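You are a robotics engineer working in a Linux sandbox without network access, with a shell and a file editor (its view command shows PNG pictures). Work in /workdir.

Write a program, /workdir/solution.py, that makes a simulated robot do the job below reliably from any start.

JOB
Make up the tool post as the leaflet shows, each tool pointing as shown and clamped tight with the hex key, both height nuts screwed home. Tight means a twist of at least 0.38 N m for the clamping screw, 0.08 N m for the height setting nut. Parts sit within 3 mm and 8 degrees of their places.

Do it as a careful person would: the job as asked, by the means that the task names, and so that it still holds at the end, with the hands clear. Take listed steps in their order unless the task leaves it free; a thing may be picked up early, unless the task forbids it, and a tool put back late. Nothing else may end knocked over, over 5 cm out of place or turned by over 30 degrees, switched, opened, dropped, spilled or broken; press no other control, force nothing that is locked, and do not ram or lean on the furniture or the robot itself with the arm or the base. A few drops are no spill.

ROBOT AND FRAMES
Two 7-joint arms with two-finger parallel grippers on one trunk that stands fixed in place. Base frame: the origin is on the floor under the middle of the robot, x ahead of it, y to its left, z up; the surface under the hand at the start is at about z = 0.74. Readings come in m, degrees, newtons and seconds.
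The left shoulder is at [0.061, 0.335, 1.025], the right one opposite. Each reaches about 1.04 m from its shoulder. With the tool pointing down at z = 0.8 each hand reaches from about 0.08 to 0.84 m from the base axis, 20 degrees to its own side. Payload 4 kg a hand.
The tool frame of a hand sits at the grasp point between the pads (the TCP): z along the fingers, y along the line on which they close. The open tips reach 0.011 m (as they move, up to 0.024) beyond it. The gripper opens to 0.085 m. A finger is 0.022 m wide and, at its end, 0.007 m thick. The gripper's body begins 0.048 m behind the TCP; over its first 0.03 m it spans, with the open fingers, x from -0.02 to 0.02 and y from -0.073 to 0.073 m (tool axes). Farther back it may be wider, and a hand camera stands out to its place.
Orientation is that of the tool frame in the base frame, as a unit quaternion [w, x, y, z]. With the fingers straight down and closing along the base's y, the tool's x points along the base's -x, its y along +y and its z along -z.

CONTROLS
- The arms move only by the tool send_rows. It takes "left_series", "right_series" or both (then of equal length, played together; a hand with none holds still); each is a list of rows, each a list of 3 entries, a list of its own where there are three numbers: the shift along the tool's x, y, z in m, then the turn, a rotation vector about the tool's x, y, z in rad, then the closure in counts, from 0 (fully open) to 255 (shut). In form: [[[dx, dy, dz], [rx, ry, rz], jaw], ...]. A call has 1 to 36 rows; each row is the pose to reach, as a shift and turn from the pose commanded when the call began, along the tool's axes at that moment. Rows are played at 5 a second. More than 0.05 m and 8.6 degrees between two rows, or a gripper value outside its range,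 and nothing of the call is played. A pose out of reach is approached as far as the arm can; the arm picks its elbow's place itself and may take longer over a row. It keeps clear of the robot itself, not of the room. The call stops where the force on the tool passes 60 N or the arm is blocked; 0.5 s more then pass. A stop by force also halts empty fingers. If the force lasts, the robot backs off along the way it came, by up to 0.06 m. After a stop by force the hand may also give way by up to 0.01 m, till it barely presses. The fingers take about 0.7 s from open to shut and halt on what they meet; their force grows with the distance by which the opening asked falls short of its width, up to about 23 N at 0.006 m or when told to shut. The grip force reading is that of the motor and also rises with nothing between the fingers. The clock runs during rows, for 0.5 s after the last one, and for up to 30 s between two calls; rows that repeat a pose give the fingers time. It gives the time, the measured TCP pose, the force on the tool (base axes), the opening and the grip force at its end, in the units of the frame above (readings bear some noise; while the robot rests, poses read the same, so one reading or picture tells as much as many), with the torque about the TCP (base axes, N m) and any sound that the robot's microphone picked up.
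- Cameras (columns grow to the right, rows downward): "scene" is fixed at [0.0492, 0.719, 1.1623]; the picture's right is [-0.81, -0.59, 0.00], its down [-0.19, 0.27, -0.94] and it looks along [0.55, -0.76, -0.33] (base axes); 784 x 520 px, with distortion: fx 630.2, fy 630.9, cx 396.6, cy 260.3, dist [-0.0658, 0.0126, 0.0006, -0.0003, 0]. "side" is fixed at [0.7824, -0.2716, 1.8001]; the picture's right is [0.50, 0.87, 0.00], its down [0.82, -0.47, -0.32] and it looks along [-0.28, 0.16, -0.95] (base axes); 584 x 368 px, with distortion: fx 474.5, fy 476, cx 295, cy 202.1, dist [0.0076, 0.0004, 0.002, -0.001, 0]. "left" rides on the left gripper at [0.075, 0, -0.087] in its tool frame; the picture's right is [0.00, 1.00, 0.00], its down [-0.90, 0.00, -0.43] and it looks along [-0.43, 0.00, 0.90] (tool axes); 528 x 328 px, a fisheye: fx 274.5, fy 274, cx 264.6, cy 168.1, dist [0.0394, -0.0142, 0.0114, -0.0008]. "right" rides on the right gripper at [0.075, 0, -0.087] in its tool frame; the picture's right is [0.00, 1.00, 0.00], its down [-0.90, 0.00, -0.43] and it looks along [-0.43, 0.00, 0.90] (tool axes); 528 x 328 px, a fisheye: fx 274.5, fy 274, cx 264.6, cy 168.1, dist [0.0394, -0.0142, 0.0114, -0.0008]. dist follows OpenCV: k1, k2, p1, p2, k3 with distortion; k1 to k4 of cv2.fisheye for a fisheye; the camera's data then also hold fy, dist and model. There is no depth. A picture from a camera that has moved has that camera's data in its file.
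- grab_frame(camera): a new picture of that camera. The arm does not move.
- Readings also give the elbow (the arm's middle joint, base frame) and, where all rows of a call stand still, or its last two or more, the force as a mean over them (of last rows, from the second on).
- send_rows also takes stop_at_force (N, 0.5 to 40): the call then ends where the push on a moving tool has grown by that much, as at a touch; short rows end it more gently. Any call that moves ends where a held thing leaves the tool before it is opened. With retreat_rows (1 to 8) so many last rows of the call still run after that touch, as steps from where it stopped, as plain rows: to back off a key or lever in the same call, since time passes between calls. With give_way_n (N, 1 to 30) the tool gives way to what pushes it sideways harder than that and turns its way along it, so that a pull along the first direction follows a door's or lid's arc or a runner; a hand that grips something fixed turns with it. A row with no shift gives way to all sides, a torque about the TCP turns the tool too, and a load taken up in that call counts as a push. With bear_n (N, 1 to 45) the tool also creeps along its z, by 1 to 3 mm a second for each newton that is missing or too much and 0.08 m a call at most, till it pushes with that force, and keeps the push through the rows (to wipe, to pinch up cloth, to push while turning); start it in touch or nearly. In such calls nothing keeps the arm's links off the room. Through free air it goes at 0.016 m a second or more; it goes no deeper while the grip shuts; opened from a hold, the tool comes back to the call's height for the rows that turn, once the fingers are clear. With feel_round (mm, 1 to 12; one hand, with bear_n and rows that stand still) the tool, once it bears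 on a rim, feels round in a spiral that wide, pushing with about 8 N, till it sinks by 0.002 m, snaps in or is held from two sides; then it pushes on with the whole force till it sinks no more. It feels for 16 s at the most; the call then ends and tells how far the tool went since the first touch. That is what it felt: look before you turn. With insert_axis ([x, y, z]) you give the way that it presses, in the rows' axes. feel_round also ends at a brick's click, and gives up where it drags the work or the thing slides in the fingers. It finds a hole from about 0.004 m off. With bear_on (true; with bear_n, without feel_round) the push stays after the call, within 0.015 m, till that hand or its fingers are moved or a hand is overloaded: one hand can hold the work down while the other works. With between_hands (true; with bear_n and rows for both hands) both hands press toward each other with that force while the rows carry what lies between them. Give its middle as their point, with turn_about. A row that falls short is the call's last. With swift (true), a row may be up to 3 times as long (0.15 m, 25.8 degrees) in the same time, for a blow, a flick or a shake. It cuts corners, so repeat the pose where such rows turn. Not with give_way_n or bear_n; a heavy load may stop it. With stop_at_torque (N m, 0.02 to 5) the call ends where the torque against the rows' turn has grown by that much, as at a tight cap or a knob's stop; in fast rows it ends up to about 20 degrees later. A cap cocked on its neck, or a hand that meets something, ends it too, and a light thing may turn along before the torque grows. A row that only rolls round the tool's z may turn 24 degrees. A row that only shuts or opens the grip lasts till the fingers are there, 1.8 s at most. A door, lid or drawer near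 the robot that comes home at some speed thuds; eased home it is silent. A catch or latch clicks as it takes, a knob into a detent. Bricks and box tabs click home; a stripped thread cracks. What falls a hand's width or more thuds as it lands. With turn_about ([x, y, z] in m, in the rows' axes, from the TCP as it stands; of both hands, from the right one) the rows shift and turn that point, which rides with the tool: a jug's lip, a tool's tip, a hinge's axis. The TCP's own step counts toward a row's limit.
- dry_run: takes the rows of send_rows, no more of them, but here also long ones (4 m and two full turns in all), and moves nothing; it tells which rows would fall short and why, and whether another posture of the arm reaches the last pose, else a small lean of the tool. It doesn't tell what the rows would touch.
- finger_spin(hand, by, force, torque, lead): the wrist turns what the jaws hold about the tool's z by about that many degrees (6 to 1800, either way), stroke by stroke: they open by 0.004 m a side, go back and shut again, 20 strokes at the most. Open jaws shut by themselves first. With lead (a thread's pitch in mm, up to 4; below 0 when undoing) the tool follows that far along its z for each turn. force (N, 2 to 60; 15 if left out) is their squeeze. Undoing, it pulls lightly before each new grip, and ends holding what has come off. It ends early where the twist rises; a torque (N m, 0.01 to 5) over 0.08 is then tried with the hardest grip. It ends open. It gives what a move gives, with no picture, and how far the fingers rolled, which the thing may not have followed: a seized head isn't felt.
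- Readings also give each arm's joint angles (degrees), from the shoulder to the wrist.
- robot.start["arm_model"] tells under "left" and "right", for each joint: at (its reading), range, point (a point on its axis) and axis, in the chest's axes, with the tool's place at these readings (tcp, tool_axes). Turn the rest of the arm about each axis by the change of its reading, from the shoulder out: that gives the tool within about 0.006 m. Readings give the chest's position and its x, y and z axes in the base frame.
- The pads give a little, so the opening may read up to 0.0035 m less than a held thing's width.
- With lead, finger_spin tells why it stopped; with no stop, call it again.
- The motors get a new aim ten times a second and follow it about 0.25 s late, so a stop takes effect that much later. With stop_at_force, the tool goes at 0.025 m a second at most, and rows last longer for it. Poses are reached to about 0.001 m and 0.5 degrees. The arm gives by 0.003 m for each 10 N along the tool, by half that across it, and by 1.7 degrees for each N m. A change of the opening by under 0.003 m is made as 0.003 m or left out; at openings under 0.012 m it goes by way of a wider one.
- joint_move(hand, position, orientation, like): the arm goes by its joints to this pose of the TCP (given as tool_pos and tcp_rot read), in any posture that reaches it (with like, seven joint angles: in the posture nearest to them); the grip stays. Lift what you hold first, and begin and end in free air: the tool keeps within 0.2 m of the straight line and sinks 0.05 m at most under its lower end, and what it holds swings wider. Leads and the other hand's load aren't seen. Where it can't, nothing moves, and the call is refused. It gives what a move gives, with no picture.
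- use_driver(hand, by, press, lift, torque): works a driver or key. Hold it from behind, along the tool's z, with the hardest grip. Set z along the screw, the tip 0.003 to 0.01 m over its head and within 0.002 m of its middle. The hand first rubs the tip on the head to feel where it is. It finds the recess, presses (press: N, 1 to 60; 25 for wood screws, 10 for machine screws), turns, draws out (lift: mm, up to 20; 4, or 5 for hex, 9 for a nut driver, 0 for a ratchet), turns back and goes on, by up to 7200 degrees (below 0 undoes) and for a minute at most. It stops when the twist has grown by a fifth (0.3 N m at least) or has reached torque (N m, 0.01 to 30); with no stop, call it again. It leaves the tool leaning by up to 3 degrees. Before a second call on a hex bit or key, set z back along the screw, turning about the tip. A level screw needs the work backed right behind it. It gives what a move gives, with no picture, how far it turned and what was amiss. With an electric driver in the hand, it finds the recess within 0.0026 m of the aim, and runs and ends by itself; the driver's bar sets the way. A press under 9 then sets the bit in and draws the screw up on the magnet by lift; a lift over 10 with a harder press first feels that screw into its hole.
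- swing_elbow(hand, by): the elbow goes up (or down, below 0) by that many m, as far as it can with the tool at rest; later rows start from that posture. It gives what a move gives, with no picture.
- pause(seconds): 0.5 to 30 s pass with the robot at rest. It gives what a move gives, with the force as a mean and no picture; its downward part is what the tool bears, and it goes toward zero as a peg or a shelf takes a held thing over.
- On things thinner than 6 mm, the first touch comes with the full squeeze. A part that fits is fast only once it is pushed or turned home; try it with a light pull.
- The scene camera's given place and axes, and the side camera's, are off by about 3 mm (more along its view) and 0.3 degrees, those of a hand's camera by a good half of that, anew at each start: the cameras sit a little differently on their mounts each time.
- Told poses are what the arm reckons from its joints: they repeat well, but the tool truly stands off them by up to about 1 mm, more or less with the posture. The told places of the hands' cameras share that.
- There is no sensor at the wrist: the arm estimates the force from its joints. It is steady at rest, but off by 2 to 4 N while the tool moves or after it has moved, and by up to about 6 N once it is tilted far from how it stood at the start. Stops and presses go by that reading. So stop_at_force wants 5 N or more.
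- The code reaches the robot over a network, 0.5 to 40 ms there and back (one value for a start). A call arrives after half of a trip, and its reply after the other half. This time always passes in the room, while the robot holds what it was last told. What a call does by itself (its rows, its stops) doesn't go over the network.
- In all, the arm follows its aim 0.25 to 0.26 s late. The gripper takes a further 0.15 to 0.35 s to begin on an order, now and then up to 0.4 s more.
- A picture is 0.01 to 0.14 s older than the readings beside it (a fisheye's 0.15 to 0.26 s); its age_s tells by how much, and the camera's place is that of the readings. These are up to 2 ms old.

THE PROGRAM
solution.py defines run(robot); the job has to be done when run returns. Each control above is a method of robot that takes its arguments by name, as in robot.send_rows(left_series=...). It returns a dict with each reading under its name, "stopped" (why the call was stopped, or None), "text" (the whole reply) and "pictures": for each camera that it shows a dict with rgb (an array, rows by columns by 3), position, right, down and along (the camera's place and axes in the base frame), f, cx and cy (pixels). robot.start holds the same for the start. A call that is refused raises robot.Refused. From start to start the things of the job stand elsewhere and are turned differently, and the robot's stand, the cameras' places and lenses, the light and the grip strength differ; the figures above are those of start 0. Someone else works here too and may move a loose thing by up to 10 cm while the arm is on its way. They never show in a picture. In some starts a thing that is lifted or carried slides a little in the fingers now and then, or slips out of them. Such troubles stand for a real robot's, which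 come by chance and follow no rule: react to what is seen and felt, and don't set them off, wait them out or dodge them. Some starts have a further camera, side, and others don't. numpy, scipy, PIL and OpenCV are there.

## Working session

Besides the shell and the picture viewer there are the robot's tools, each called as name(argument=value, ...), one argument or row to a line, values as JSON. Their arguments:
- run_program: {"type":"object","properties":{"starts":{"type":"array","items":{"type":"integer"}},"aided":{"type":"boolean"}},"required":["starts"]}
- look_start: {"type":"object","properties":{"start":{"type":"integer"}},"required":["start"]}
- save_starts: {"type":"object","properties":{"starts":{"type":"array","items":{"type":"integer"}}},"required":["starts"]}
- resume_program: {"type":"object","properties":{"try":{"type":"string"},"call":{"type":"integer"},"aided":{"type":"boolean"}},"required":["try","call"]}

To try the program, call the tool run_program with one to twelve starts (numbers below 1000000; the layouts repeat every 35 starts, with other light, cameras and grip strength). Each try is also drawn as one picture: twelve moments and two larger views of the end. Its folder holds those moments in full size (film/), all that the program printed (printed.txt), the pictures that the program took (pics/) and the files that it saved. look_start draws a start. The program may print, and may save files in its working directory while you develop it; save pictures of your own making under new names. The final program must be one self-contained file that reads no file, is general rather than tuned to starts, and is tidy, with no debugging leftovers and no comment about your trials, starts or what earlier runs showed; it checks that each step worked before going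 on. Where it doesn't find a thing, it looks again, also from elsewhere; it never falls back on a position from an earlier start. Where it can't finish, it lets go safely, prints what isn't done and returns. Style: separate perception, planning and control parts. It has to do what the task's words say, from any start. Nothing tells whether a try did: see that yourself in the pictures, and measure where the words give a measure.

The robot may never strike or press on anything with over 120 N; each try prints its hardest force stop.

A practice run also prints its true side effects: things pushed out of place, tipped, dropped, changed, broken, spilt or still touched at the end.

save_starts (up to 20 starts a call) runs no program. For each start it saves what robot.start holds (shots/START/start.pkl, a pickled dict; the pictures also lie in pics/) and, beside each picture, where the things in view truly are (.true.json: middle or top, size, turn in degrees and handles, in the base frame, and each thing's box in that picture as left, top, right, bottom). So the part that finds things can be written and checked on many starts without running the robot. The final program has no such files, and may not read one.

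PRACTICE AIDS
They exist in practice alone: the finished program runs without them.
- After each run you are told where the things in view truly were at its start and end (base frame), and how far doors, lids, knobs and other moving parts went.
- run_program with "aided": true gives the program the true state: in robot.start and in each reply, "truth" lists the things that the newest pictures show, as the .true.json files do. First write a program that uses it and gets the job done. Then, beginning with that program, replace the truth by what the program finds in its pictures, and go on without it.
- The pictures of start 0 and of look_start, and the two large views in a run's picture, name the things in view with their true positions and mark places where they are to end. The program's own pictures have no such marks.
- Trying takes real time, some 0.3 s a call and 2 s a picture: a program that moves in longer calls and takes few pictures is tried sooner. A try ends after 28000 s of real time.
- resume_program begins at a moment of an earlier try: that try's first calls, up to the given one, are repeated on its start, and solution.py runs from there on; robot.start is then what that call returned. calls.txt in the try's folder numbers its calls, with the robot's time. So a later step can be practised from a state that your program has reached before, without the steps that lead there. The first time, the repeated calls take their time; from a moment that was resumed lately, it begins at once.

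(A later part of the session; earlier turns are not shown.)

```bash
cd /workdir && cat src/20_view.py src/25_coarse.py src/35_world.py
```

```text
# ======================================================================================================
# Perception
# ======================================================================================================

class Body:
    """A shape at a pose."""

    def __init__(self, shape, T):
        self.shape, self.T = shape, T

    @property
    def middle(self):
        return apply(self.T, self.shape.middle)

    def depth(self, points):
        return self.shape.depth(apply(inverse(self.T), points))

    def hides(self, points, eye):
        back = inverse(self.T)
        return self.shape.hides(apply(back, points), apply(back, eye))


class View:
    """One picture with its camera. `mount` corrects the told pose of the camera, in the camera's own frame."""

    def __init__(self, picture, mount=np.eye(4), screens=()):
        self.rgb = np.asarray(picture['rgb'])
        self.size = np.array(self.rgb.shape[1::-1])
        self.told = pose(picture['position'], frame(picture['along'], picture['down']))
        self.T = self.told @ mount
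        self.focal = np.array([picture['f'], picture.get('fy', picture['f'])], float)
        self.centre = np.array([picture['cx'], picture['cy']], float)
        self.dist = np.array(picture.get('dist', np.zeros(5)), float)
        self.fisheye = picture.get('model') == 'fisheye'
        self.screens = list(screens)
        self.fresh = np.ones(self.rgb.shape[:2], np.float32)     # 0 where an edge belongs to something known
        self.smooth = cv2.GaussianBlur(self.rgb.astype(np.float32), (0, 0), 0.7)
        grain = np.linalg.norm(np.diff(self.smooth, axis=1), axis=2) / np.sqrt(self.smooth[:, 1:].mean(2) + 20)
        self.faint = max(2.0 * float(np.median(grain)), 0.2)     # the contrast at which an edge counts half

    @property
    def eye(self):
        return self.T[:3, 3]

    def project(self, points):
        c = (np.asarray(points, float) - self.eye) @ self.T[:3, :3]
        k = self.dist
        if self.fisheye:
            r = np.hypot(c[..., 0], c[..., 1]) + 1e-12
            t = np.minimum(np.arctan2(r, c[..., 2]), 1.5)
            t2 = t * t
            xy = c[..., :2] * (t * (1 + t2 * (k[0] + t2 * (k[1] + t2 * (k[2] + t2 * k[3])))) / r)[..., None]
        else:
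            depth = np.maximum(c[..., 2], 1e-3)
            x, y = np.clip(c[..., 0] / depth, -1.3, 1.3), np.clip(c[..., 1] / depth, -1.3, 1.3)
            r2 = x * x + y * y
            g = 1 + r2 * (k[0] + r2 * (k[1] + r2 * k[4]))
            xy = np.stack([x * g + 2 * k[2] * x * y + k[3] * (r2 + 2 * x * x),
                           y * g + k[2] * (r2 + 2 * y * y) + 2 * k[3] * x * y], -1)
        return xy * self.focal + self.centre

    def linearise(self, points):
        """Pixels of the points, and their change with a move of the points (... x 2 x 3)."""
        pixels = self.project(points)
        moved = self.project(np.asarray(points)[..., None, :] + 1e-5 * np.eye(3))
        return pixels, np.swapaxes(moved - pixels[..., None, :], -1, -2) / 1e-5

    def contains(self, pixels, margin=4):
        return ((pixels > margin) & (pixels < self.size - 1 - margin)).all(-1)

    def tint(self):
        """Brightness and warmth of each pixel, as logarithms, with the grey bench at zero."""
        logs = np.log(self.smooth + 5)
        tint = np.dstack([logs.mean(2), logs[..., 0] - logs[..., 2]])
        upper = tint[:int(0.65 * len(tint)):3, ::3].reshape(-1, 2)
        upper = upper[upper[:, 0] > np.median(upper[:, 0]) - 0.6]
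        return tint - np.median(upper[abs(upper[:, 1] - np.percentile(upper[:, 1], 30)) < 0.12], 0).astype(np.float32)

    def sample(self, image, pixels):
        p = np.asarray(pixels, np.float32)
        return cv2.remap(image, p[..., 0], p[..., 1], cv2.INTER_LINEAR, borderMode=cv2.BORDER_REPLICATE)

    def discount(self, bodies, areas=()):
        """Mark known bodies (of a flat slab the edges alone) and areas, given by their corners, as telling nothing new."""
        self.fresh[:] = 1
        rims = [(corners, True) for corners in areas]
        for body in bodies:
            slab = body.shape in SLABS
            if slab:
                corners = apply(body.T, body.shape.solids[0].corners)
                rims += [(corners[face], False) for face in ([0, 2, 6, 4], [1, 3, 7, 5])]
            if body.shape is not REST and self.contains(self.project(body.middle), -150):
                for solid in body.shape.solids[slab:]:
                    outline = cv2.convexHull(self.project(apply(body.T, solid.corners)).astype(np.float32), returnPoints=False)
                    rims.append((apply(body.T, solid.corners[outline[:, 0]]), True))
        for corners, filled in rims:
            rim = np.linspace(corners, np.roll(corners, -1, 0), 40, axis=1).reshape(-1, 3)
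            pixels = [np.round(self.project(rim) * 16).astype(np.int32)]
            cv2.polylines(self.fresh, pixels, True, 0, 4, shift=4)
            if filled:
                cv2.fillPoly(self.fresh, pixels, 0, shift=4)

    def hidden(self, points, others=()):
        """Which points the hand or other things hide."""
        hidden = np.zeros(len(points), bool)
        if len(points):
            rays = unit(points - self.eye)
            for body in [*self.screens, *others]:
                to_body = body.middle - self.eye
                near = ~hidden & (np.linalg.norm(np.cross(rays, to_body), axis=1) < body.shape.radius)
                if near.any():
                    hidden[near] = body.hides(points[near], self.eye)
        return hidden


class Trace:
    """The visible edges of a body in one view, and the picture's edges found across each of their points."""

    def __init__(self, body, view, reach, others=()):
        points, tangents = body.shape.edges(apply(inverse(body.T), view.eye))
        points, tangents = apply(body.T, points), tangents @ body.T[:3, :3].T
        pixels, slopes = view.linearise(points)
        along = np.einsum('nij,nj->ni', slopes, tangents)
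        length = np.linalg.norm(along, axis=1) * body.shape.step
        keep = view.contains(pixels) & (length > 0.2 * body.shape.step * np.linalg.norm(slopes[:, 0], axis=1))
        keep[keep] = ~view.hidden(points[keep], others)
        self.points, self.pixels, self.length = points[keep], pixels[keep], length[keep]
        along = unit(along[keep])
        self.normals = np.c_[-along[:, 1], along[:, 0]]
        self.slopes = np.einsum('ni,nij->nj', self.normals, slopes[keep])
        self.offsets, self.strengths = np.zeros((2, len(self.points), 3))
        if len(self.points):
            self._search(view, along, reach)

    def _search(self, view, along, reach):
        steps = np.arange(-math.ceil(reach) - 1.5, math.ceil(reach) + 2, 0.5)
        line = self.pixels[:, None] + steps[:, None] * self.normals[:, None]
        before, at, after = (view.sample(view.smooth, line + k * along[:, None]) for k in (-1.2, 0, 1.2))
        profile = (before + at + after) / 3
        across = np.linalg.norm(profile[:, 2:] - profile[:, :-2], axis=2)
        lengthwise = np.linalg.norm(after - before, axis=2)[:, 1:-1] / 2.4
        contrast = (across - lengthwise) / np.sqrt(profile[:, 1:-1].mean(2) + 20)
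        a, b, c = across[:, :-2], across[:, 1:-1], across[:, 2:]
        peaks = np.where((b >= a) & (b > c), contrast[:, 1:-1].clip(0), 0)
        places = steps[2:-2] + 0.25 * (a - c) / np.minimum(a - 2 * b + c, -1e-6)
        best = np.argsort(-peaks, axis=1)[:, :3]
        strength = np.take_along_axis(peaks, best, 1)
        self.offsets = np.take_along_axis(places, best, 1).clip(-50, 50)
        self.strengths = strength ** 2 / (strength ** 2 + view.faint ** 2)

    def pull(self, moved, sigma):
        """For points that have moved so far across their edges: where the picture wants each, and how firmly."""
        share = self.strengths * np.exp(-0.5 * ((self.offsets - moved[:, None]) / sigma) ** 2)
        total = share.sum(1)
        return (share * self.offsets).sum(1) / (total + 1e-9), total / (total + 0.25) * np.minimum(self.length, 3) / 3

    def match(self, sigma=0.7):
        """How well each point sits on an edge of the picture, from 0 to 1."""
        return (self.strengths * np.exp(-0.5 * (self.offsets / sigma) ** 2)).max(1)


class Freedom:
    """Up to six unknowns of a fit: a shift and a turn along the axes of the frame `where`, with their spreads."""

    def __init__(self, where, shift_mm, turn_degrees):
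        self.where = where
        self.spread = np.r_[np.broadcast_to(shift_mm, 3) * MM, np.radians(np.broadcast_to(turn_degrees, 3))] + 1e-7
        self.value = np.zeros(6)

    @property
    def local(self):
        return pose(self.value[:3], spin(self.value[3:]))

    def motion(self, where=None):
        where = self.where if where is None else where
        return where @ self.local @ inverse(where)

    def slopes(self, trace, where):
        arm = trace.points - apply(where, self.value[:3])
        return np.c_[trace.slopes @ where[:3, :3], np.cross(arm, trace.slopes) @ where[:3, :3]]


class Link:
    """A body seen in a view, with the freedoms that move the body and those that move the camera on its mount."""

    def __init__(self, body, view, body_moves=(), camera_moves=(), others=()):
        self.body, self.view, self.others = body, view, others
        self.body_moves, self.camera_moves = body_moves, camera_moves
        self.body_start, self.view_start = body.T, view.T

    def update(self):
        self.body.T, self.view.T = self.body_start, self.view_start
        for freedom in self.body_moves:
            self.body.T = freedom.motion() @ self.body.T
        for freedom in self.camera_moves:
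            self.view.T = freedom.motion(self.frame_of(freedom)) @ self.view.T

    def frame_of(self, freedom):
        return self.view_start if freedom.where is None else freedom.where


EDGE_NOISE = 0.6    # pixels


def adjust(links, reaches=(5, 3, 2, 1.5)):
    """Move bodies and cameras until the edges of the shapes lie on those in the pictures. Gives the covariance."""
    freedoms = list({id(f): f for link in links for f in [*link.body_moves, *link.camera_moves]}.values())
    column = {id(f): slice(6 * i, 6 * i + 6) for i, f in enumerate(freedoms)}
    spread = np.concatenate([f.spread for f in freedoms])
    for reach in reaches:
        traces, rows = [], []
        for link in links:
            trace = Trace(link.body, link.view, reach, link.others)
            J = np.zeros((len(trace.points), len(spread)))
            for f in link.body_moves:
                J[:, column[id(f)]] += f.slopes(trace, f.where)
            for f in link.camera_moves:
                J[:, column[id(f)]] -= f.slopes(trace, link.frame_of(f))
            traces.append(trace)
            rows.append(J * spread)
        start = np.concatenate([f.value for f in freedoms]) / spread
        step = np.zeros(len(spread))
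        for sigma in np.geomspace(reach * 0.6, max(reach * 0.3, 0.6), 5):
            H, g = np.eye(len(spread)), -start
            for trace, J in zip(traces, rows):
                target, weight = trace.pull(J @ step, sigma)
                weighted = J.T * weight / max(sigma, EDGE_NOISE) ** 2
                H, g = H + weighted @ J, g + weighted @ target
            step = np.linalg.solve(H, g)
        for f in freedoms:
            f.value = f.value + (step * spread)[column[id(f)]]
        for link in links:
            link.update()
    return np.linalg.inv(H) * np.outer(spread, spread)


def grid_points(x_range, y_range, cell, height):
    xs, ys = np.arange(*x_range, cell), np.arange(*y_range, cell)
    return np.stack(np.broadcast_arrays(xs[:, None], ys[None, :], height), -1)


def spot_block(views, bench):
    """Where the blue foot plate is, to a centimetre or two; None if no view shows it."""
    cell = 0.005
    points = grid_points((0.3, 0.95), (-0.5, 0.5), cell, bench + 0.014)
    votes = np.zeros(points.shape[:2], np.float32)
    for view in views:
        pixels = view.project(points)
        seen = view.contains(pixels)
        colour = view.sample(view.smooth, pixels)
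        blueness = np.log((colour[..., 2] + 10) / (colour[..., 0] + 10))
        if seen.any():
            votes += seen * (blueness - np.median(blueness[seen]) > 0.4)
    share = cv2.blur(votes.clip(0, 2), (round(0.17 / cell), round(0.12 / cell)))
    if share.max() < 0.15:
        return None
    return points[share > 0.9 * share.max()].mean(0) - 0.014 * Z




class World:
    """What is known of the bench and the things on it."""

    def __init__(self, bench):
        self.bench, self.front = bench, None
        self.block, self.leaflet, self.fixtures, self.parts = None, None, [], []

    def bodies(self, but=()):
        return [b for b in (self.block, *self.fixtures, *self.parts) if b and b not in but]

    def terrain(self, but=()):
        leaflet = [self.leaflet, Body(LEAFLET_STAND, self.leaflet.T)] if self.leaflet else []
        return Terrain([*self.bodies(but), *leaflet], self.bench)

    def blind_areas(self):
        """The leaflet and the floor before the bench, where no part is to be looked for."""
        areas = [np.array([(self.front + 0.003 - x, y, self.bench) for x, y in ((0, -1), (0, 1), (0.4, 1), (0.4, -1))])]
        if self.leaflet:
            areas.append(apply(self.leaflet.T, [up * LEAFLET_UP + y * Y for up, y in (
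                (-0.002, -0.218), (-0.002, 0.218), (0.3, 0.218), (0.3, -0.218))]))
        return areas

    def around(self, offset, half):
        """Cells of the bench about a spot given from the block."""
        cells = self.block.T[:3, 3] + offset + grid_points((-half, half), (-half, half), 0.003, 0).reshape(-1, 3)
        cells[:, 2] = self.bench
        return cells

    def find_block(self, views, near):
        relief = Relief(views, self.bench, near - 0.16, near + 0.16)
        cells = near + grid_points((-0.04, 0.04), (-0.04, 0.04), 0.002, 0).reshape(-1, 3)
        self.block = find_fixture(relief, views, BLOCK, cells, range(-30, 31))

    def find_fixtures(self, views):
        middle = self.block.T[:3, 3]
        relief = Relief(views, self.bench, middle - [0.33, 0.45, 0], middle + [0.33, 0.45, 0])
        self.front = relief.front_edge(middle[0] - 0.2)
        boards = [find_fixture(relief, views, BOARDS[side], self.around([-0.05, side * 0.245, 0], 0.07), range(-25, 26),
                               [self.block]) for side in BOTH]
        self.fixtures = [board for board in boards if board]
        cells = relief.cells([BOARD_TOP], WOOD, -1)
        cells = cells[(cells[:, 0] > self.front) & outside(cells, self.bodies(), 0.02)]
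        rest = find_fixture(relief, views, REST, cells, range(180), self.bodies()) if len(cells) else None
        self.fixtures += [rest] if rest else []
        self.leaflet = find_fixture(relief, views, LEAFLET, self.around([0.17, 0, 0], 0.1), range(-25, 26), self.bodies())

    def find_parts(self, wanted, views, low, high, but=()):
        return find_parts(wanted, views, self.bodies(but), self.bench, np.maximum(low[:2], [self.front, -1]), high,
                          self.blind_areas())


def calibrate(block, views):
    """Fit the block and the camera's seat on the hand to views of the block from several sides."""
    block_moves, seat = Freedom(block.T, (5, 5, 0.7), (0.1, 0.1, 3)), Freedom(None, (1.5, 1.5, 2.5), 0.3)
    adjust([Link(block, view, [block_moves], [seat, Freedom(None, 0.3, 0.03)]) for view in views], (7, 5, 3, 2, 1.5))
    return seat.local, agreement(block, views)[0]
```

```bash
cd /workdir && cat src/27_relief.py src/30_parts.py; ls runs; ls runs/010_start0 | head -60
```

```text
class Relief:
    """What several views from above tell together, on a grid over the bench.

    `edges` holds for each storey the level edges on which the views agree (directions as double angles), `tint` their
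    mean tint, and `busy` how much they disagree at the height of the bench and the boards: there something stands.
    """

    CELL, STOREY, SPAN = 1.25 * MM, 3 * MM, 260

    def __init__(self, views, bench, low, high, storeys=29):
        self.bench, self.origin = bench, np.array([low[0], low[1], bench])
        size = np.ceil((np.array(high[:2]) - low[:2]) / self.CELL).astype(int)
        sums, weights = np.zeros((storeys, *size, 4), np.float32), np.full((storeys, *size), 0.05, np.float32)
        moments = {floor: np.zeros((*size, 4), np.float32) for floor in (0, round(BOARD_TOP * MM / self.STOREY))}
        for view in (v for v in views if v.eye[2] > bench + 0.13):
            layers, weight, detail = self._from_above(view)
            for storey in range(storeys):
                self._add(sums[storey], layers, view, storey)
                self._add(weights[storey], weight, view, storey)
            for storey, total in moments.items():
                self._add(total, detail, view, storey)
        sums /= weights[..., None]
        self.edges, self.tint = sums[..., 0] + 1j * sums[..., 1], sums[..., 2:]
        self.soft = np.array([cv2.GaussianBlur(s[..., :2].copy(), (0, 0), 1.0) for s in sums]).view(np.complex64)[..., 0]
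        spreads = [cv2.blur((second - first ** 2 / (w + 1e-6)) / (w - ww / (w + 1e-6) + 0.05), (9, 9))
                   for w, first, second, ww in (np.moveaxis(m, -1, 0) for m in moments.values())]
        self.busy = np.sqrt(np.minimum(*spreads).clip(0))

    def _add(self, total, sheet, view, storey):
        scale = (view.eye[2] - self.bench - storey * self.STOREY) / self.SPAN / self.CELL
        offset = (view.eye - self.origin)[:2] / self.CELL - scale * self.SPAN
        (x0, y0), (x1, y1) = np.clip([offset, offset + 2 * scale * self.SPAN], 0, total.shape[:2]).astype(int)
        if x1 > x0 and y1 > y0:
            matrix = np.array([[scale, 0, offset[1] - y0], [0, scale, offset[0] - x0]])
            total[x0:x1, y0:y1] += cv2.warpAffine(sheet, matrix, (y1 - y0, x1 - x0))

    def _from_above(self, view):
        """The picture as if taken straight down, as weighted layers of edges and tint, the weight, and fine detail."""
        rays = grid_points(*[(-self.SPAN, self.SPAN + 1)] * 2, 1, -self.SPAN) / self.SPAN
        points = view.eye + rays * (view.eye[2] - self.bench)
        pixels, some = view.project(points), points[5::10, 5::10]
        covered = view.hidden(some.reshape(-1, 3)).reshape(some.shape[:2]).astype(np.uint8)
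        free = view.contains(pixels) & (cv2.resize(cv2.dilate(covered, np.ones((3, 3))), pixels.shape[:2]) == 0)
        flat, tint = view.sample(view.smooth, pixels), view.sample(view.tint, pixels)
        fresh = free * view.sample(view.fresh, pixels)
        gx, gy = (cv2.Sobel(flat, cv2.CV_32F, *order, scale=0.25) for order in ((0, 1), (1, 0)))
        double = -((gx + 1j * gy) ** 2).sum(2) / (flat.mean(2) + 20)
        peak = cv2.dilate(abs(double), np.ones((5, 5)))
        double *= fresh * abs(double) / (peak + 1e-6) / (peak + 8 * view.faint ** 2)
        steep = (-unit(rays)[..., 2] ** 3).astype(np.float32)
        weight = free * steep ** 2
        layers = cv2.GaussianBlur(np.dstack([double.real, double.imag, tint]) * weight[..., None], (0, 0), 0.8)
        fresh = cv2.erode(fresh, np.ones((3, 3)))
        fine, broad = (cv2.GaussianBlur(tint[..., 0] * fresh, (0, 0), s) / (cv2.GaussianBlur(fresh, (0, 0), s) + 1e-4)
                       for s in (1.0, 4.5))
        detail, w = fine - broad, fresh * steep
        return layers, weight, np.dstack([w, w * detail, w * detail ** 2, w * w])

    def cells(self, heights, tints, busy, reach=7):
        """Points of the bench above which there is such a tint at one of the heights, and something stands near."""
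        fits = np.any([in_range(cv2.blur(self.tint[round(h * MM / self.STOREY)], (3, 3)), tints) for h in heights], 0)
        index = 2 * np.argwhere((fits & (cv2.dilate(self.busy, np.ones((reach, reach))) > busy))[::2, ::2])
        return self.origin + np.c_[index * self.CELL, np.zeros(len(index))]

    def busy_at(self, cells):
        return self.busy.take(self._steps(cells - self.origin))

    def front_edge(self, before):
        """The x of the bench's front edge: the longest line across the grid before that x."""
        lines = self.edges[0, :round((before - self.origin[0]) / self.CELL)].real.mean(1)
        return self.origin[0] + self.CELL * np.argmin(lines)

    def _steps(self, points):
        _, nx, ny = self.edges.shape
        return np.round(points / [self.CELL, self.CELL, self.STOREY]).astype(int) @ [ny, 1, nx * ny]

    def scan(self, sketch, T, cells):
        """The score of a sketch, at the pose T moved to each of the cells."""
        points, directions = sketch.at(T)
        index = self._steps(cells - self.origin)[:, None] + self._steps(points)
        return (self.soft.take(index, mode='clip') @ directions).real

    def climb(self, sketch, T, shift_mm, turn_degrees):
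        """The best pose near T, by an ever narrower random search, and its score."""
        random = np.random.default_rng(0)
        for width in np.geomspace(1, 0.15, 6):
            draws = random.normal(size=(160, 6)) * width * np.r_[np.array(shift_mm) * MM, np.radians(turn_degrees)]
            draws[0] = 0
            middle = apply(T, sketch.middle)
            poses = np.tile(T, (len(draws), 1, 1))
            poses[:, :3, :3] = Rotation.from_rotvec(draws[:, 3:]).as_matrix() @ T[:3, :3]
            poses[:, :3, 3] = middle + draws[:, :3] - poses[:, :3, :3] @ sketch.middle
            points, directions = sketch.at(poses)
            points[..., 2] = points[..., 2].clip(self.bench)
            field = self.soft if width > 0.4 else self.edges
            scores = (field.take(self._steps(points - self.origin), mode='clip') * directions).sum(1).real
            T = poses[scores.argmax()]
        return T, scores.max()


def in_range(tint, tints):
    (darkest, brightest), (coldest, warmest) = tints
    return (darkest < tint[..., 0]) & (tint[..., 0] < brightest) & (coldest < tint[..., 1]) & (tint[..., 1] < warmest)


class Sketch:
    """The level edges of a shape as they are seen from above, in one of the ways it can lie."""

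    def __init__(self, shape, rotation, most=90, below=np.inf):
        eyes = [(Z + lean * level(a)) @ rotation + shape.middle for a, lean in ((0, 0), *((a, 0.3) for a in (45, 135, 225, 315)))]
        walls = []
        for solid in (s for s in shape.solids if isinstance(s, Round)):
            outline = solid.outline(eyes[0], shape.step)
            inward = (solid.middle - outline) * [1, 1, 0]
            walls += [outline, outline + 0.6 * inward + 0.92 * solid.radius * unit(rotation[2] * [1, 1, 0])]    # the gleam
        points = np.vstack([shape.edge_points, *walls])
        tangents = np.vstack([shape.edge_tangents, np.tile(Z, (len(points) - len(shape.edge_points), 1))])
        weights = np.mean([~shape.hides(points, eye) for eye in eyes], 0) * (1 - (tangents @ rotation[2]) ** 2)
        keep = np.flatnonzero((weights > 0.25) & (points @ rotation[2] < below))
        keep = keep[np.linspace(0, len(keep) - 1, min(most, len(keep))).astype(int)]
        self.points, self.tangents, self.weights = points[keep], tangents[keep], weights[keep] / weights[keep].sum()
        self.middle = shape.middle

    def at(self, T):
        back = np.swapaxes(T[..., :3, :3], -1, -2)
        tangents = self.tangents @ back
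        doubles = np.exp(-2j * np.arctan2(tangents[..., 1], tangents[..., 0])) * self.weights
        return self.points @ back + T[..., None, :3, 3], doubles.astype(np.complex64)


def resting(shape, rotation, floor):
    """The pose of a shape so turned, with its middle over the origin and its lowest corner at the floor."""
    return pose(np.r_[-(rotation @ shape.middle)[:2], floor - (shape.corners @ rotation[2]).min()], rotation)


class Stance:
    """A way to lie, up to the yaw: flat on one of some floors, or leaning at about such a slant."""

    def __init__(self, pitch=0, roll=0, period=360, floors=(0, BOARD_TOP), leaning=False):
        self.rotation, self.period = rot(Y, pitch) @ rot(X, roll), period
        self.floors, self.leaning = np.array(floors) * MM, leaning
        self.shift_mm, self.turn_degrees = ((2, 2, 2), (6, 6, 4)) if leaning else ((2, 2, 0.4), (0.5, 0.5, 4))


@functools.cache
def sketch_of(shape, stance):
    return Sketch(shape, stance.rotation, below=0.08 if shape is LEAFLET else np.inf)


def search(relief, shape, stance, cells, most, yaws=range(360), possible=lambda T: True):
    """The likeliest poses of a shape in a stance above the cells, with their scores."""
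    sketch = sketch_of(shape, stance)
    size = np.linalg.norm((sketch.points - shape.middle) @ stance.rotation[:2].T, axis=1).max()
    yaws = yaws[:stance.period:max(1, round(math.degrees(3.5 * MM / size)))]
    found = []
    for floor in stance.floors:
        poses = [resting(shape, rot(Z, yaw) @ stance.rotation, floor) for yaw in yaws]
        scores = np.array([relief.scan(sketch, T, cells) for T in poses])
        for _ in range(most):
            i, k = np.unravel_index(scores.argmax(), scores.shape)
            if scores[i, k] > 0.015:
                T, score = relief.climb(sketch, shifted(poses[i], cells[k]), stance.shift_mm, stance.turn_degrees)
                found += [(T, score)] * bool(possible(T))
            scores[np.ix_(abs(wrap(np.array(yaws) - yaws[i])) < 40, np.linalg.norm(cells - cells[k], axis=1) < 0.006)] = 0
    return sorted(found, key=lambda item: -item[1])[:most]


# Tints: a range of brightness and a range of warmth.
DARK, COPPER, SILVER = ((-3, -0.15), (-0.4, 0.3)), ((-1, 0.5), (0.55, 2)), ((-0.6, 1.5), (-0.1, 0.35))
WOOD, GOLD = ((-0.3, 2), (0.3, 2)), ((-0.3, 2), (0.55, 3))
BUSY = 0.055


class Kind:
    """A sort of loose part: how many there are, how they look and lie, and the turns that leave them the same."""

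    def __init__(self, shape, count, tints, heights, lies, twins=(np.eye(3),), round_=False):
        self.shape, self.name, self.count, self.tints, self.stances = shape, shape.name, count, tints, lies
        self.heights = heights
        self.twins = [turned(np.eye(4), rotation, shape.middle) for rotation in twins]
        self.round = round_

    def tinted(self, tints):
        """Whether these tints, one for each view, may be those of such a part."""
        (darkest, brightest), (coldest, warmest) = self.tints
        return len(tints) > 0 and in_range(np.median(tints, 0), ((darkest - 0.4, brightest + 0.1), (coldest - 0.1, warmest + 0.1)))


def leaning(*slants, floors=(0, BOARD_TOP)):
    return [Stance(pitch, roll, floors=floors, leaning=True) for pitch, roll in slants]


PLUNGERS = Kind(PLUNGER, 2, COPPER, (15, 24), [Stance(period=180), Stance(90, period=90), *leaning((30, 0), (0, 30))],
                [rot(Z, a) @ rot(X, b) for a in (0, 180) for b in (0, 90, 180, 270)])
SPINDLES = Kind(SPINDLE, 2, SILVER, (18, 27, 42, 54),
                [Stance(period=60), Stance(82), Stance(180, period=1),
                 *leaning((15, 0), (65, 0), (100, 0))], [rot(Z, 60 * k) for k in range(6)])
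HOLDERS = Kind(HOLDER, 2, DARK, (36, 45), [Stance(), Stance(90), Stance(-90), Stance(roll=90),
                                           *leaning((16, 0), (-16, 0), (0, 9), (0, -9), floors=(0, 5))])
TOOLS = Kind(TOOL, 2, DARK, (12, 21, 27), [Stance(floors=(0, BOARD_TOP, 16)), *leaning((7, 0), (-7, 0), (15, 0))])
SCREWS = Kind(SCREW, 4, SILVER, (9, 18, 27, 39), [Stance(period=1), Stance(180, period=1),
                                                  Stance(82), *leaning((60, 0), (105, 0))], round_=True)
NUTS = Kind(NUT, 2, SILVER, (21, 30, 39), [Stance(period=1), Stance(180, period=1), Stance(98),
                                           *leaning((20, 0), (75, 0), (115, 0))], round_=True)
KEYS = Kind(KEY, 1, DARK, (6, 15, 21), [Stance(roll=roll, floors=(0, BOARD_TOP, 16)) for roll in (90, -90)]
            + leaning((0, 80), (0, 100), (0, -80), (0, -100), floors=(0, 8)))
KINDS = (HOLDERS, TOOLS, KEYS, NUTS, SPINDLES, PLUNGERS, SCREWS)


class Part(Body):
    def __init__(self, kind, T):
        super().__init__(kind.shape, T)
        self.kind, self.fitted, self.match, self.evidence = kind, False, 0.0, 0.0


def best_views(views, body, count, others=()):
    """The views that show most of a body."""
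    points = apply(body.T, body.shape.middle + 0.5 * (body.shape.skin[::max(1, len(body.shape.skin) // 12)] - body.shape.middle))
    worth = []
    for view in views:
        seen = view.contains(view.project(points))
        seen[seen] = ~view.hidden(points[seen], others)
        worth.append(seen.mean() / np.linalg.norm(view.eye - body.middle) ** 2)
    return [views[k] for k in np.argsort(worth)[::-1][:count] if worth[k] > 0.3 * max(worth)]


def refit(body, views, shift_mm, turn_degrees, others=(), reaches=(4, 2.5, 1.5), slack=0.3):
    """Fit a body to the views; gives the covariance. The cameras may give way by `slack` millimetres meanwhile."""
    moves = Freedom(pose(body.middle), shift_mm, turn_degrees)
    links = [Link(body, view, [moves], [Freedom(None, slack, slack / 10)], others) for view in views]
    spread = adjust(links, reaches)[:6, :6] if links else np.eye(6)
    body.match, body.evidence = agreement(body, views, others)
    for link in links:
        link.view.T = link.view_start
    return spread


def agreement(body, views, others=()):
    """The share of a body's edges that the pictures show, and their length in millimetres beyond chance."""
    traces = [Trace(body, view, 2, others) for view in views]
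    fresh = [view.fresh[tuple(np.round(t.pixels).astype(int).T[::-1])] for view, t in zip(views, traces)]
    total = sum(t.length @ f for t, f in zip(traces, fresh))
    if total < 20:
        return 0.0, 0.0
    share = sum(t.match() * f @ t.length for t, f in zip(traces, fresh)) / total
    return share, (share - 0.3) * np.mean([f.sum() for f in fresh]) * body.shape.step / MM


def tint_of(body, views, others=()):
    """The tint of a body's surface in each view that shows it."""
    tints = []
    for view in views:
        points = apply(body.T, body.shape.skin)
        points = points[view.contains(view.project(points))]
        points = points[~view.hidden(points, [body, *others])]
        if len(points) > 3:
            tints.append(np.median(view.sample(view.tint, view.project(points)[None])[0], 0))
    return np.array(tints).reshape(-1, 2)


def overlap(a, b):
    """How deep two bodies reach into each other; below zero, the gap between them."""
    if np.linalg.norm(a.middle - b.middle) > a.shape.radius + b.shape.radius + 0.005:
        return -0.005
    points = apply(inverse(b.T) @ a.T, a.shape.bulk)
    depth = -b.shape.depth(points)
    for hole in b.shape.holes:
        depth = np.minimum(depth, hole.depth(points))
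    return depth.max()


def borne(body, others, bench, play):
    """Whether a body rests on something and reaches into nothing, give or take the play."""
    deepest = max(bench - apply(body.T, body.shape.corners)[:, 2].min(), *[overlap(body, other) for other in others])
    return abs(deepest) < play


def find_fixture(relief, views, shape, cells, yaws, others=()):
    """A thing that stands flat on the bench at one of the cells; None if there is none."""
    bodies = []
    for T, _ in search(relief, shape, Stance(floors=[0]), cells, 3, yaws):
        bodies.append(Body(shape, pose(np.r_[T[:2, 3], relief.bench], rot(Z, heading(T[:3, 0])))))
        refit(bodies[-1], best_views(views, bodies[-1], 5, others), (3, 3, 0.3), (0, 0, 2), others)
    best = max(bodies, key=lambda body: body.match, default=None)
    return best if best and best.match > 0.35 else None


def insert_shows(tool, views, others):
    """Above zero if the views show a bright insert where this pose of a tool has it, below zero if dark steel."""
    vote = 0.0
    for view in views:
        points = apply(tool.T, np.vstack([INSERT, INSERT - 0.018 * X - MM * Z]))
        facing = unit(view.eye - points[0]) @ tool.T[:3, 2]
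        if facing > 0.3 and view.contains(view.project(points)).all() and not view.hidden(points, others).any():
            insert, shank = np.median(view.sample(view.tint, view.project(points).reshape(2, -1, 2)), axis=1)
            vote += facing * (1 if (insert - shank).sum() > 0.6 else -1)
    return vote


def settle_tool(tool, views, others):
    """Tell which end of a tool is the point and which face bears the gold insert."""
    variants = []
    for (flip, about), roll in itertools.product(((0, 0), (180, 0), (180, -5)), (0, 90, 180, 270)):
        variant = Part(TOOLS, tool.T @ turned(np.eye(4), rot(Z, flip) @ rot(X, roll), TOOL.middle + about * MM * X))
        refit(variant, views, 1.5, 2, others, (3, 1.5))
        variants.append((variant.match + 0.08 * np.clip(insert_shows(variant, views, others), -2, 2), variant))
    tool.T = max(variants, key=lambda item: item[0])[1].T


def explain(kinds, relief, views, cells, others):
    """The part that best explains what is seen above a patch of cells, or None."""
    best = None
    for slanted in (False, True):
        for kind in kinds:
            for stance in (s for s in kind.stances if s.leaning == slanted):
                for T, _ in search(relief, kind.shape, stance, cells, 1 if stance.period < 100 else 2,
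                                   possible=lambda T: borne(Body(kind.shape, T), others, relief.bench, 0.0035)):
                    part = Part(kind, T)
                    shown = best_views(views, part, 5, others)
                    refit(part, shown, stance.shift_mm, stance.turn_degrees, others)
                    part.worth = part.evidence * part.match * (0.8 if slanted else 1)
                    if (part.match > 0.42 and (best is None or part.worth > best.worth)
                            and borne(part, others, relief.bench, 0.003) and kind.tinted(tint_of(part, shown, others))):
                        best = part
        if best and best.match > (0.55 if best.kind.tints is SILVER else 0.7):
            break
    if best and best.kind is TOOLS:
        settle_tool(best, best_views(views, best, 6, others), others)
    return best


def sockets_of(body):
    """The sockets of a board: the kind of part that each takes, and the pose of that part in it."""
    return [(SPINDLES if bore > 10 else SCREWS, body.T @ pose(np.array([SOCKET_X, side * y, SOCKET_FLOOR]) * MM))
            for side, shape in BOARDS.items() if body.shape is shape for y, _, _, bore in SOCKETS]


def in_sockets(board, views, others):
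    """The parts that stand in the sockets of a board."""
    for kind, T in sockets_of(board):
        parts = [Part(kind, T @ pose(rotation=rot(Z, yaw))) for yaw in ((0,) if kind.round else (0, 15, 30, 45))]
        shown = [] if any(overlap(parts[0], o) > 0.002 for o in others) else best_views(views, parts[0], 5, others)
        for part in parts:
            refit(part, shown, (0.7, 0.7, 0.3), (0.5, 0.5, 8), others)
        part = max(parts, key=lambda p: p.match)
        if part.match > 0.45 and kind.tinted(tint_of(part, shown, others)):
            yield part


def find_parts(wanted, views, known, bench, low, high, areas):
    """Find so many parts of each kind, patch by patch from the busiest on; the large ones first."""
    for view in views:
        view.discount([])
    found = [part for board in known for part in in_sockets(board, views, known)
             if wanted.get(part.kind) and (low[:2] < part.middle[:2]).all() and (part.middle[:2] < high[:2]).all()]
    wanted = {kind: count - sum(p.kind is kind for p in found) for kind, count in wanted.items()}
    for group, radius in (((HOLDERS, TOOLS, KEYS), 0.06), ((PLUNGERS,), 0.016), ((NUTS, SPINDLES, SCREWS), 0.02)):
        kinds, parts = [kind for kind in group if wanted.get(kind, 0) > 0], []
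        if not kinds:
            continue
        for view in views:
            view.discount([*known, *found], areas)
        relief = Relief(views, bench, low, high, 20)
        cells = relief.cells(sorted({h for kind in kinds for h in kind.heights}), kinds[0].tints, BUSY, round(radius / 0.003))
        cells = cells[outside(cells, [b for b in [*known, *found] if b.shape not in SLABS])]
        for _ in range(2 * sum(wanted[kind] for kind in kinds) + 8):
            if not len(cells) or all(sum(p.kind is k and p.match > 0.5 for p in parts) >= wanted[k] for k in kinds):
                break
            weights = relief.busy_at(cells)
            crowd = cKDTree(cells).query_ball_point(cells, radius / 3)
            distance = np.linalg.norm(cells - cells[np.argmax([weights[near].sum() for near in crowd])], axis=1)
            part = explain(kinds, relief, views, cells[distance < radius], [*known, *found, *parts])
            keep = distance > radius / 2
            if part:
                parts.append(part)
                keep = (distance > radius / 10) & outside(cells, [part], radius / 3)
            cells = cells[keep]
        for kind in kinds:
            found += sorted((p for p in parts if p.kind is kind), key=lambda p: -p.worth)[:wanted[kind]]
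    return found


def outside(cells, bodies, margin=0.004):
    """Which cells of the bench lie clear of the bodies, as seen from above."""
    clear = np.ones(len(cells), bool)
    for body in bodies:
        clear &= cKDTree(apply(body.T, body.shape.skin)[:, :2]).query(cells[:, :2])[0] > margin
    return clear
003_start0
004_start0
005_start0
006_start0
007_start21
007_start7
008_start1
008_start13
008_start18
008_start19
008_start2
008_start32
008_start34
009_start1
009_start2
010_start0
calls.txt
film
film.png
pics
printed.txt
s000.pkl
s001.pkl
s002.pkl
s003.pkl
s004.pkl
s005.pkl
s006.pkl
s007.pkl
s008.pkl
s009.pkl
s010.pkl
s011.pkl
s012.pkl
s013.pkl
s014.pkl
s015.pkl
s016.pkl
s017.pkl
s018.pkl
s019.pkl
s020.pkl
s021.pkl
solution.py
survey.state
```

View /workdir/start0/pics/000_side.png

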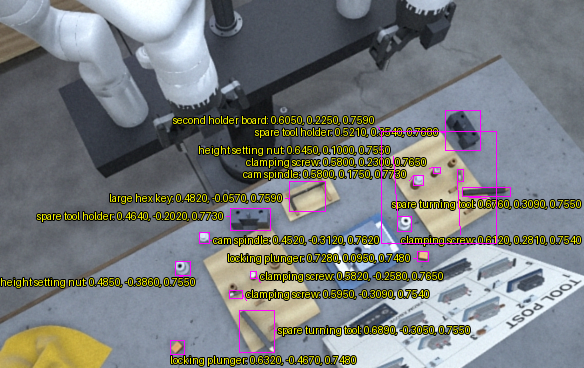

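```bash
cd /workdir && ls -t v | head -80; ls; cat runs/010_start0/calls.txt | tail -8; cat shots/0/pics/000_side.true.json | head -c 3000
```

```text
o1.txt
s13.png
scene13.pkl
s2.png
scene2.pkl
o2.txt
s34.png
scene34.pkl
s1.png
scene1.pkl
s32.png
scene32.pkl
s7.png
scene7.pkl
s21.png
scene21.pkl
s19.png
scene19.pkl
s18.png
scene18.pkl
a.png
b.png
__pycache__
build.sh
ctx.py
data.py
dev.py
devhooks.py
e1.py
ev.sh
exp.py
exp2.py
mont.py
mountL0.pkl
mounts.pkl
pics
pk.py
runs
shapefit.py
shapes_dev.py
shots
solution.py
src
start0
t1.py
t10.py
t11.py
t12.py
t13.py
t2.py
t3.py
t4.py
t5.py
t6.py
t7.py
t8.py
t9.py
v
63 85.7 s send_rows
64 85.7 s grab_frame
65 89.3 s send_rows
66 90.4 s send_rows
67 90.4 s grab_frame
68 93.4 s send_rows
69 94.5 s send_rows
70 94.5 s grab_frame
{"time_s": 0.0, "things": [{"name": "locking plunger", "centre": [0.632, -0.467, 0.748], "size": [0.02, 0.016, 0.016], "yaw": -72.0, "tilt": 0, "foot_top_z": [0.74, 0.756], "box": [170, 340, 184, 354]}, {"name": "cam spindle", "centre": [0.452, -0.312, 0.762], "size": [0.022, 0.022, 0.044], "yaw": 132.0, "tilt": 0, "foot_top_z": [0.74, 0.784], "box": [199, 232, 209, 243]}, {"name": "spare tool holder", "centre": [0.464, -0.202, 0.773], "size": [0.035, 0.084, 0.056], "yaw": 150.0, "tilt": 9, "foot_top_z": [0.74, 0.806], "box": [230, 208, 270, 230]}, {"name": "spare turning tool", "centre": [0.689, -0.305, 0.755], "size": [0.012, 0.108, 0.013], "yaw": 101.0, "tilt": 0, "foot_top_z": [0.749, 0.762], "box": [239, 310, 274, 352]}, {"name": "locking plunger", "centre": [0.728, 0.095, 0.748], "size": [0.02, 0.016, 0.016], "yaw": -130.0, "tilt": 0, "foot_top_z": [0.74, 0.756], "box": [417, 251, 428, 261]}, {"name": "cam spindle", "centre": [0.58, 0.175, 0.773], "size": [0.022, 0.022, 0.044], "yaw": -90.0, "tilt":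 0, "foot_top_z": [0.751, 0.795], "box": [413, 175, 423, 185]}, {"name": "spare tool holder", "centre": [0.521, 0.354, 0.768], "size": [0.035, 0.084, 0.056], "yaw": 85.0, "tilt": 0, "foot_top_z": [0.74, 0.796], "box": [445, 110, 480, 150]}, {"name": "spare turning tool", "centre": [0.676, 0.309, 0.755], "size": [0.012, 0.108, 0.013], "yaw": 155.0, "tilt": 0, "foot_top_z": [0.749, 0.762], "box": [462, 187, 510, 196]}, {"name": "clamping screw", "centre": [0.582, -0.258, 0.765], "size": [0.013, 0.013, 0.028], "yaw": -89.0, "tilt": 0, "foot_top_z": [0.751, 0.779], "box": [250, 271, 256, 278]}, {"name": "clamping screw", "centre": [0.595, -0.309, 0.754], "size": [0.013, 0.013, 0.028], "yaw": 133.0, "tilt": 80, "foot_top_z": [0.744, 0.764], "box": [229, 290, 242, 298]}, {"name": "height setting nut", "centre": [0.485, -0.386, 0.755], "size": [0.028, 0.028, 0.031], "yaw": 1.0, "tilt": 0, "foot_top_z": [0.74, 0.771], "box": [175, 261, 190, 275]}, {"name": "clamping screw", "centre": [0.58, 0.23, 0.765], "size": [0.013, 0.013, 0.028], "yaw": -90.0, "tilt": 0, "foot_top_z": [0.751, 0.779], "box": [433, 167, 440, 173]}, {"name": "clamping screw", "centre": [0.612, 0.281, 0.754], "size": [0.013, 0.013, 0.028], "yaw": -158.0, "tilt": 81, "foot_top_z": [0.744, 0.764], "box": [457, 169, 463, 181]}, {"name": "height setting nut", "centre": [0.645, 0.1, 0.755], "size": [0.028, 0.028, 0.031], "yaw": 53.0, "tilt": 0, "foot_top_z": [0.74, 0.771], "box": [397, 216, 411, 231]}, {"name": "large hex key", "centre": [0.482, -0.057, 0.759], "size": [0.095, 0.036, 0.006], "yaw": -95.0, "tilt": 0, "foot_top_z": [0.756, 0.762], "handles": [[0.468, -0.047, 0.759]], "box": [289, 181, 325, 211]}, {"name": "second holder board", "centre": [0.605, 0.225, 0.759], "size": [0.17, 0.23, 0.039], "yaw": -90.0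, "tilt": 0, "foot_top_z": [0.74, 0.779], "box": [381, 131, 496, 243]}]}
```

```bash
cd /workdir && ls runs/003_start0 runs/004_start0 runs/005_start0 runs/006_start0 | head -150; ls runs/003_start0/pics runs/004_start0/pics; ls pics | head
```

```text
runs/003_start0:
calls.txt
film
film.png
l0.pkl
l1.pkl
l2.pkl
l3.pkl
pics
printed.txt
solution.py

runs/004_start0:
blk_front.pkl
blk_obl.pkl
blk_side.pkl
blk_top.pkl
board_obl.pkl
board_top.pkl
calls.txt
film
film.png
holder2.pkl
holder_a.pkl
holder_b.pkl
holder_c.pkl
holder_top.pkl
key_obl.pkl
key_top.pkl
nut_obl.pkl
pics
pl_obl.pkl
plung_top.pkl
printed.txt
screw.pkl
solution.py
sp_obl.pkl
sp_top.pkl
tool_top.pkl

runs/005_start0:
blk_front.pkl
blk_obl.pkl
blk_side.pkl
blk_top.pkl
board_obl.pkl
board_top.pkl
calls.txt
film
film.png
holder_a.pkl
holder_b.pkl
holder_c.pkl
holder_top.pkl
key_obl.pkl
key_top.pkl
pics
plung_top.pkl
printed.txt
solution.py
tool_top.pkl

runs/006_start0:
blk_140_60.pkl
blk_200_60.pkl
blk_20_25.pkl
blk_20_70.pkl
blk_270_25.pkl
blk_270_45.pkl
blk_270_65.pkl
blk_90_65.pkl
board_a.pkl
board_b.pkl
calls.txt
film
film.png
grip_x.pkl
grip_y.pkl
hold_a.pkl
hold_b.pkl
nut_a.pkl
own0.pkl
own128.pkl
own210.pkl
own255.pkl
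pics
printed.txt
screw_a.pkl
solution.py
sp_a.pkl
tool_a.pkl
tool_b.pkl
tool_c.pkl
runs/003_start0/pics:
000_left.json
000_left.png
000_right.json
000_right.png
000_scene.json
000_scene.png
000_side.json
000_side.png
003_left.json
003_left.png
006_left.json
006_left.png
008_left.json
008_left.png
010_left.json
010_left.png

runs/004_start0/pics:
000_left.json
000_left.png
000_right.json
000_right.png
000_scene.json
000_scene.png
000_side.json
000_side.png
006_left.json
006_left.png
008_left.json
008_left.png
011_left.json
011_left.png
013_left.json
013_left.png
018_left.json
018_left.png
020_left.json
020_left.png
023_left.json
023_left.png
026_left.json
026_left.png
031_left.json
031_left.png
035_left.json
035_left.png
038_left.json
038_left.png
042_left.json
042_left.png
048_left.json
048_left.png
050_left.json
050_left.png
057_right.json
057_right.png
062_right.json
062_right.png
064_right.json
064_right.png
069_right.json
069_right.png
074_right.json
074_right.png
079_right.json
079_right.png
```

```bash
cd /workdir && python3 -c "
import cv2,numpy as np
ims=[cv2.imread('runs/003_start0/pics/%s_left.png'%k) for k in ('003','006','008','010')]
im=np.vstack([np.hstack(ims[:2]),np.hstack(ims[2:])])
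cv2.imwrite('v/a.png',cv2.resize(im,None,fx=1.6,fy=1.6,interpolation=cv2.INTER_CUBIC))
"; cat dev.py mont.py ctx.py data.py
```

```text
import pickle,sys,glob,json,time,inspect
from mont import mont
for f in sorted(glob.glob('/workdir/src/[0-9]*.py')): exec(compile(open(f).read(),f,'exec'))
np.set_printoptions(precision=4,suppress=True,linewidth=160)
def q2R(q): return Rotation.from_quat([q[1], q[2], q[3], q[0]]).as_matrix()
def V(f,mount=np.eye(4)): return View(pickle.load(open(f,'rb'))['pic'],mount)
def rect(v,o,ex,ey,xr,yr,ppm=6,gamma=0.6,grid=10):
    xs=np.arange(xr[0]*ppm,xr[1]*ppm)/ppm; ys=np.arange(yr[1]*ppm,yr[0]*ppm,-1)/ppm
    P=np.array(o)+xs[None,:,None]*1e-3*np.array(ex)+ys[:,None,None]*1e-3*np.array(ey)
    uv=v.project(P).astype(np.float32)
    im=cv2.remap(v.rgb[:,:,::-1].copy(),uv[...,0],uv[...,1],cv2.INTER_CUBIC)
    im=(255*(im/255.)**gamma).astype(np.uint8); g=im.copy()
    for x in range(-300,300,grid):
        if xr[0]<=x<xr[1]:
            c=int((x-xr[0])*ppm); g[:,c]=(0,0,255) if x==0 else (0,255,0); cv2.putText(im,str(x),(c+1,im.shape[0]-3),0,0.35,(0,0,255),1)
        if yr[0]<x<=yr[1]:
            c=int((yr[1]-x)*ppm); g[c]=(0,0,255) if x==0 else (0,255,0); cv2.putText(im,str(x),(1,c-2),0,0.35,(0,0,255),1)
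    return cv2.addWeighted(im,0.75,g,0.25,0)
def overlay(v,bodies,size=400,focus=None,gamma=0.7,pad=1.25,half=None):
    focus=bodies[0] if focus is None else focus
    uv=v.project(apply(focus.T,focus.shape.corners)); c=(uv.min(0)+uv.max(0))/2; h=half or max((uv.max(0)-uv.min(0)).max()/2*pad,20)
    s=size/2/h; M=np.array([[s,0,size/2-s*c[0]],[0,s,size/2-s*c[1]]])
    im=cv2.warpAffine(v.rgb[:,:,::-1].copy(),M,(size,size),flags=cv2.INTER_CUBIC); im=(255*(im/255.)**gamma).astype(np.uint8)
    for b in bodies:
        t=Trace(b,v,2,[o for o in bodies if o is not b]); m=t.match()
        for p,k in zip(t.pixels,m): cv2.circle(im,tuple(np.round((s*(p-c)+size/2)*16).astype(int).tolist()),16,(0,int(255*k),int(255*(1-k))),-1,cv2.LINE_AA,4)
    return im
def truth(i):
    T={}
    for f in glob.glob(f'/workdir/shots/{i%35}/pics/*.true.json'):
        for t in json.load(open(f))['things']: T[(t['name'],tuple(t['centre']))]=t
    return list(T.values())
import sys,cv2,numpy as np
def mont(files,cols,out,scale=1.0,labels=None):
    ims=[cv2.imread(f) if isinstance(f,str) else f for f in files]
    ims=[cv2.resize(i,None,fx=scale,fy=scale,interpolation=cv2.INTER_AREA if scale<1 else cv2.INTER_CUBIC) for i in ims]
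    h=max(i.shape[0] for i in ims);w=max(i.shape[1] for i in ims)
    rows=(len(ims)+cols-1)//cols
    M=np.zeros((rows*h,cols*w,3),np.uint8)
    for k,i in enumerate(ims):
        r,c=divmod(k,cols);M[r*h:r*h+i.shape[0],c*w:c*w+i.shape[1]]=i
        if labels: cv2.putText(M,str(labels[k]),(c*w+3,r*h+14),0,0.5,(0,255,255),1)
    cv2.imwrite(out,M)
if __name__=='__main__':
    mont(sys.argv[4:],int(sys.argv[2]),sys.argv[1],float(sys.argv[3]),[f.split('/')[-1] for f in sys.argv[4:]])
exec(open('/workdir/data.py').read())
res=pickle.load(open('mounts.pkl','rb'))
NAME={'plunger':'locking plunger','spindle':'cam spindle','holder':'spare tool holder','tool':'spare turning tool','screw':'clamping screw','nut':'height setting nut','key':'large hex key'}
def ctx(i):
    vs=load(i)
    for v in vs: v.T=v.T0=v.told@res[i,v.side][0]
    S=pickle.load(open(f'v/scene{i}.pkl','rb'))[-5:]
    known=[Body(s,T) for s,(n,T) in zip((BLOCK,BOARDS[1],BOARDS[-1],REST),S)]
    return vs,known
def shots(run,i):
    out={}
    for f in sorted(glob.glob(f'/workdir/runs/{run}_start{i}/s0*.pkl')):
        d=pickle.load(open(f,'rb')); v=View(d['pic'],res[i,d['side']][0],[Body(finger_screen(round(d['width']/MM)),d['T'])]); v.T0=v.T; v.tool=d['T']
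        out.setdefault(d['name'],[]).append(v)
    return out
exec(open('/workdir/shapefit.py').read())
SETS={21:'007_start21',7:'007_start7',1:'008_start1',2:'008_start2',13:'008_start13',18:'008_start18',19:'008_start19',32:'008_start32',34:'008_start34'}
def load(i):
    out=[]
    for f in sorted(glob.glob(f'/workdir/runs/{SETS[i]}/s0*.pkl')):
        d=pickle.load(open(f,'rb')); v=View(d['pic'],np.eye(4),[Body(finger_screen(round(d['width']/MM)),d['T'])])
        v.side,v.name,v.tool,v.width=d['side'],d['name'],d['T'],d['width']; out.append(v)
    return out
def start(i): return pickle.load(open(f'/workdir/runs/{SETS[i]}/start.pkl','rb'))
```

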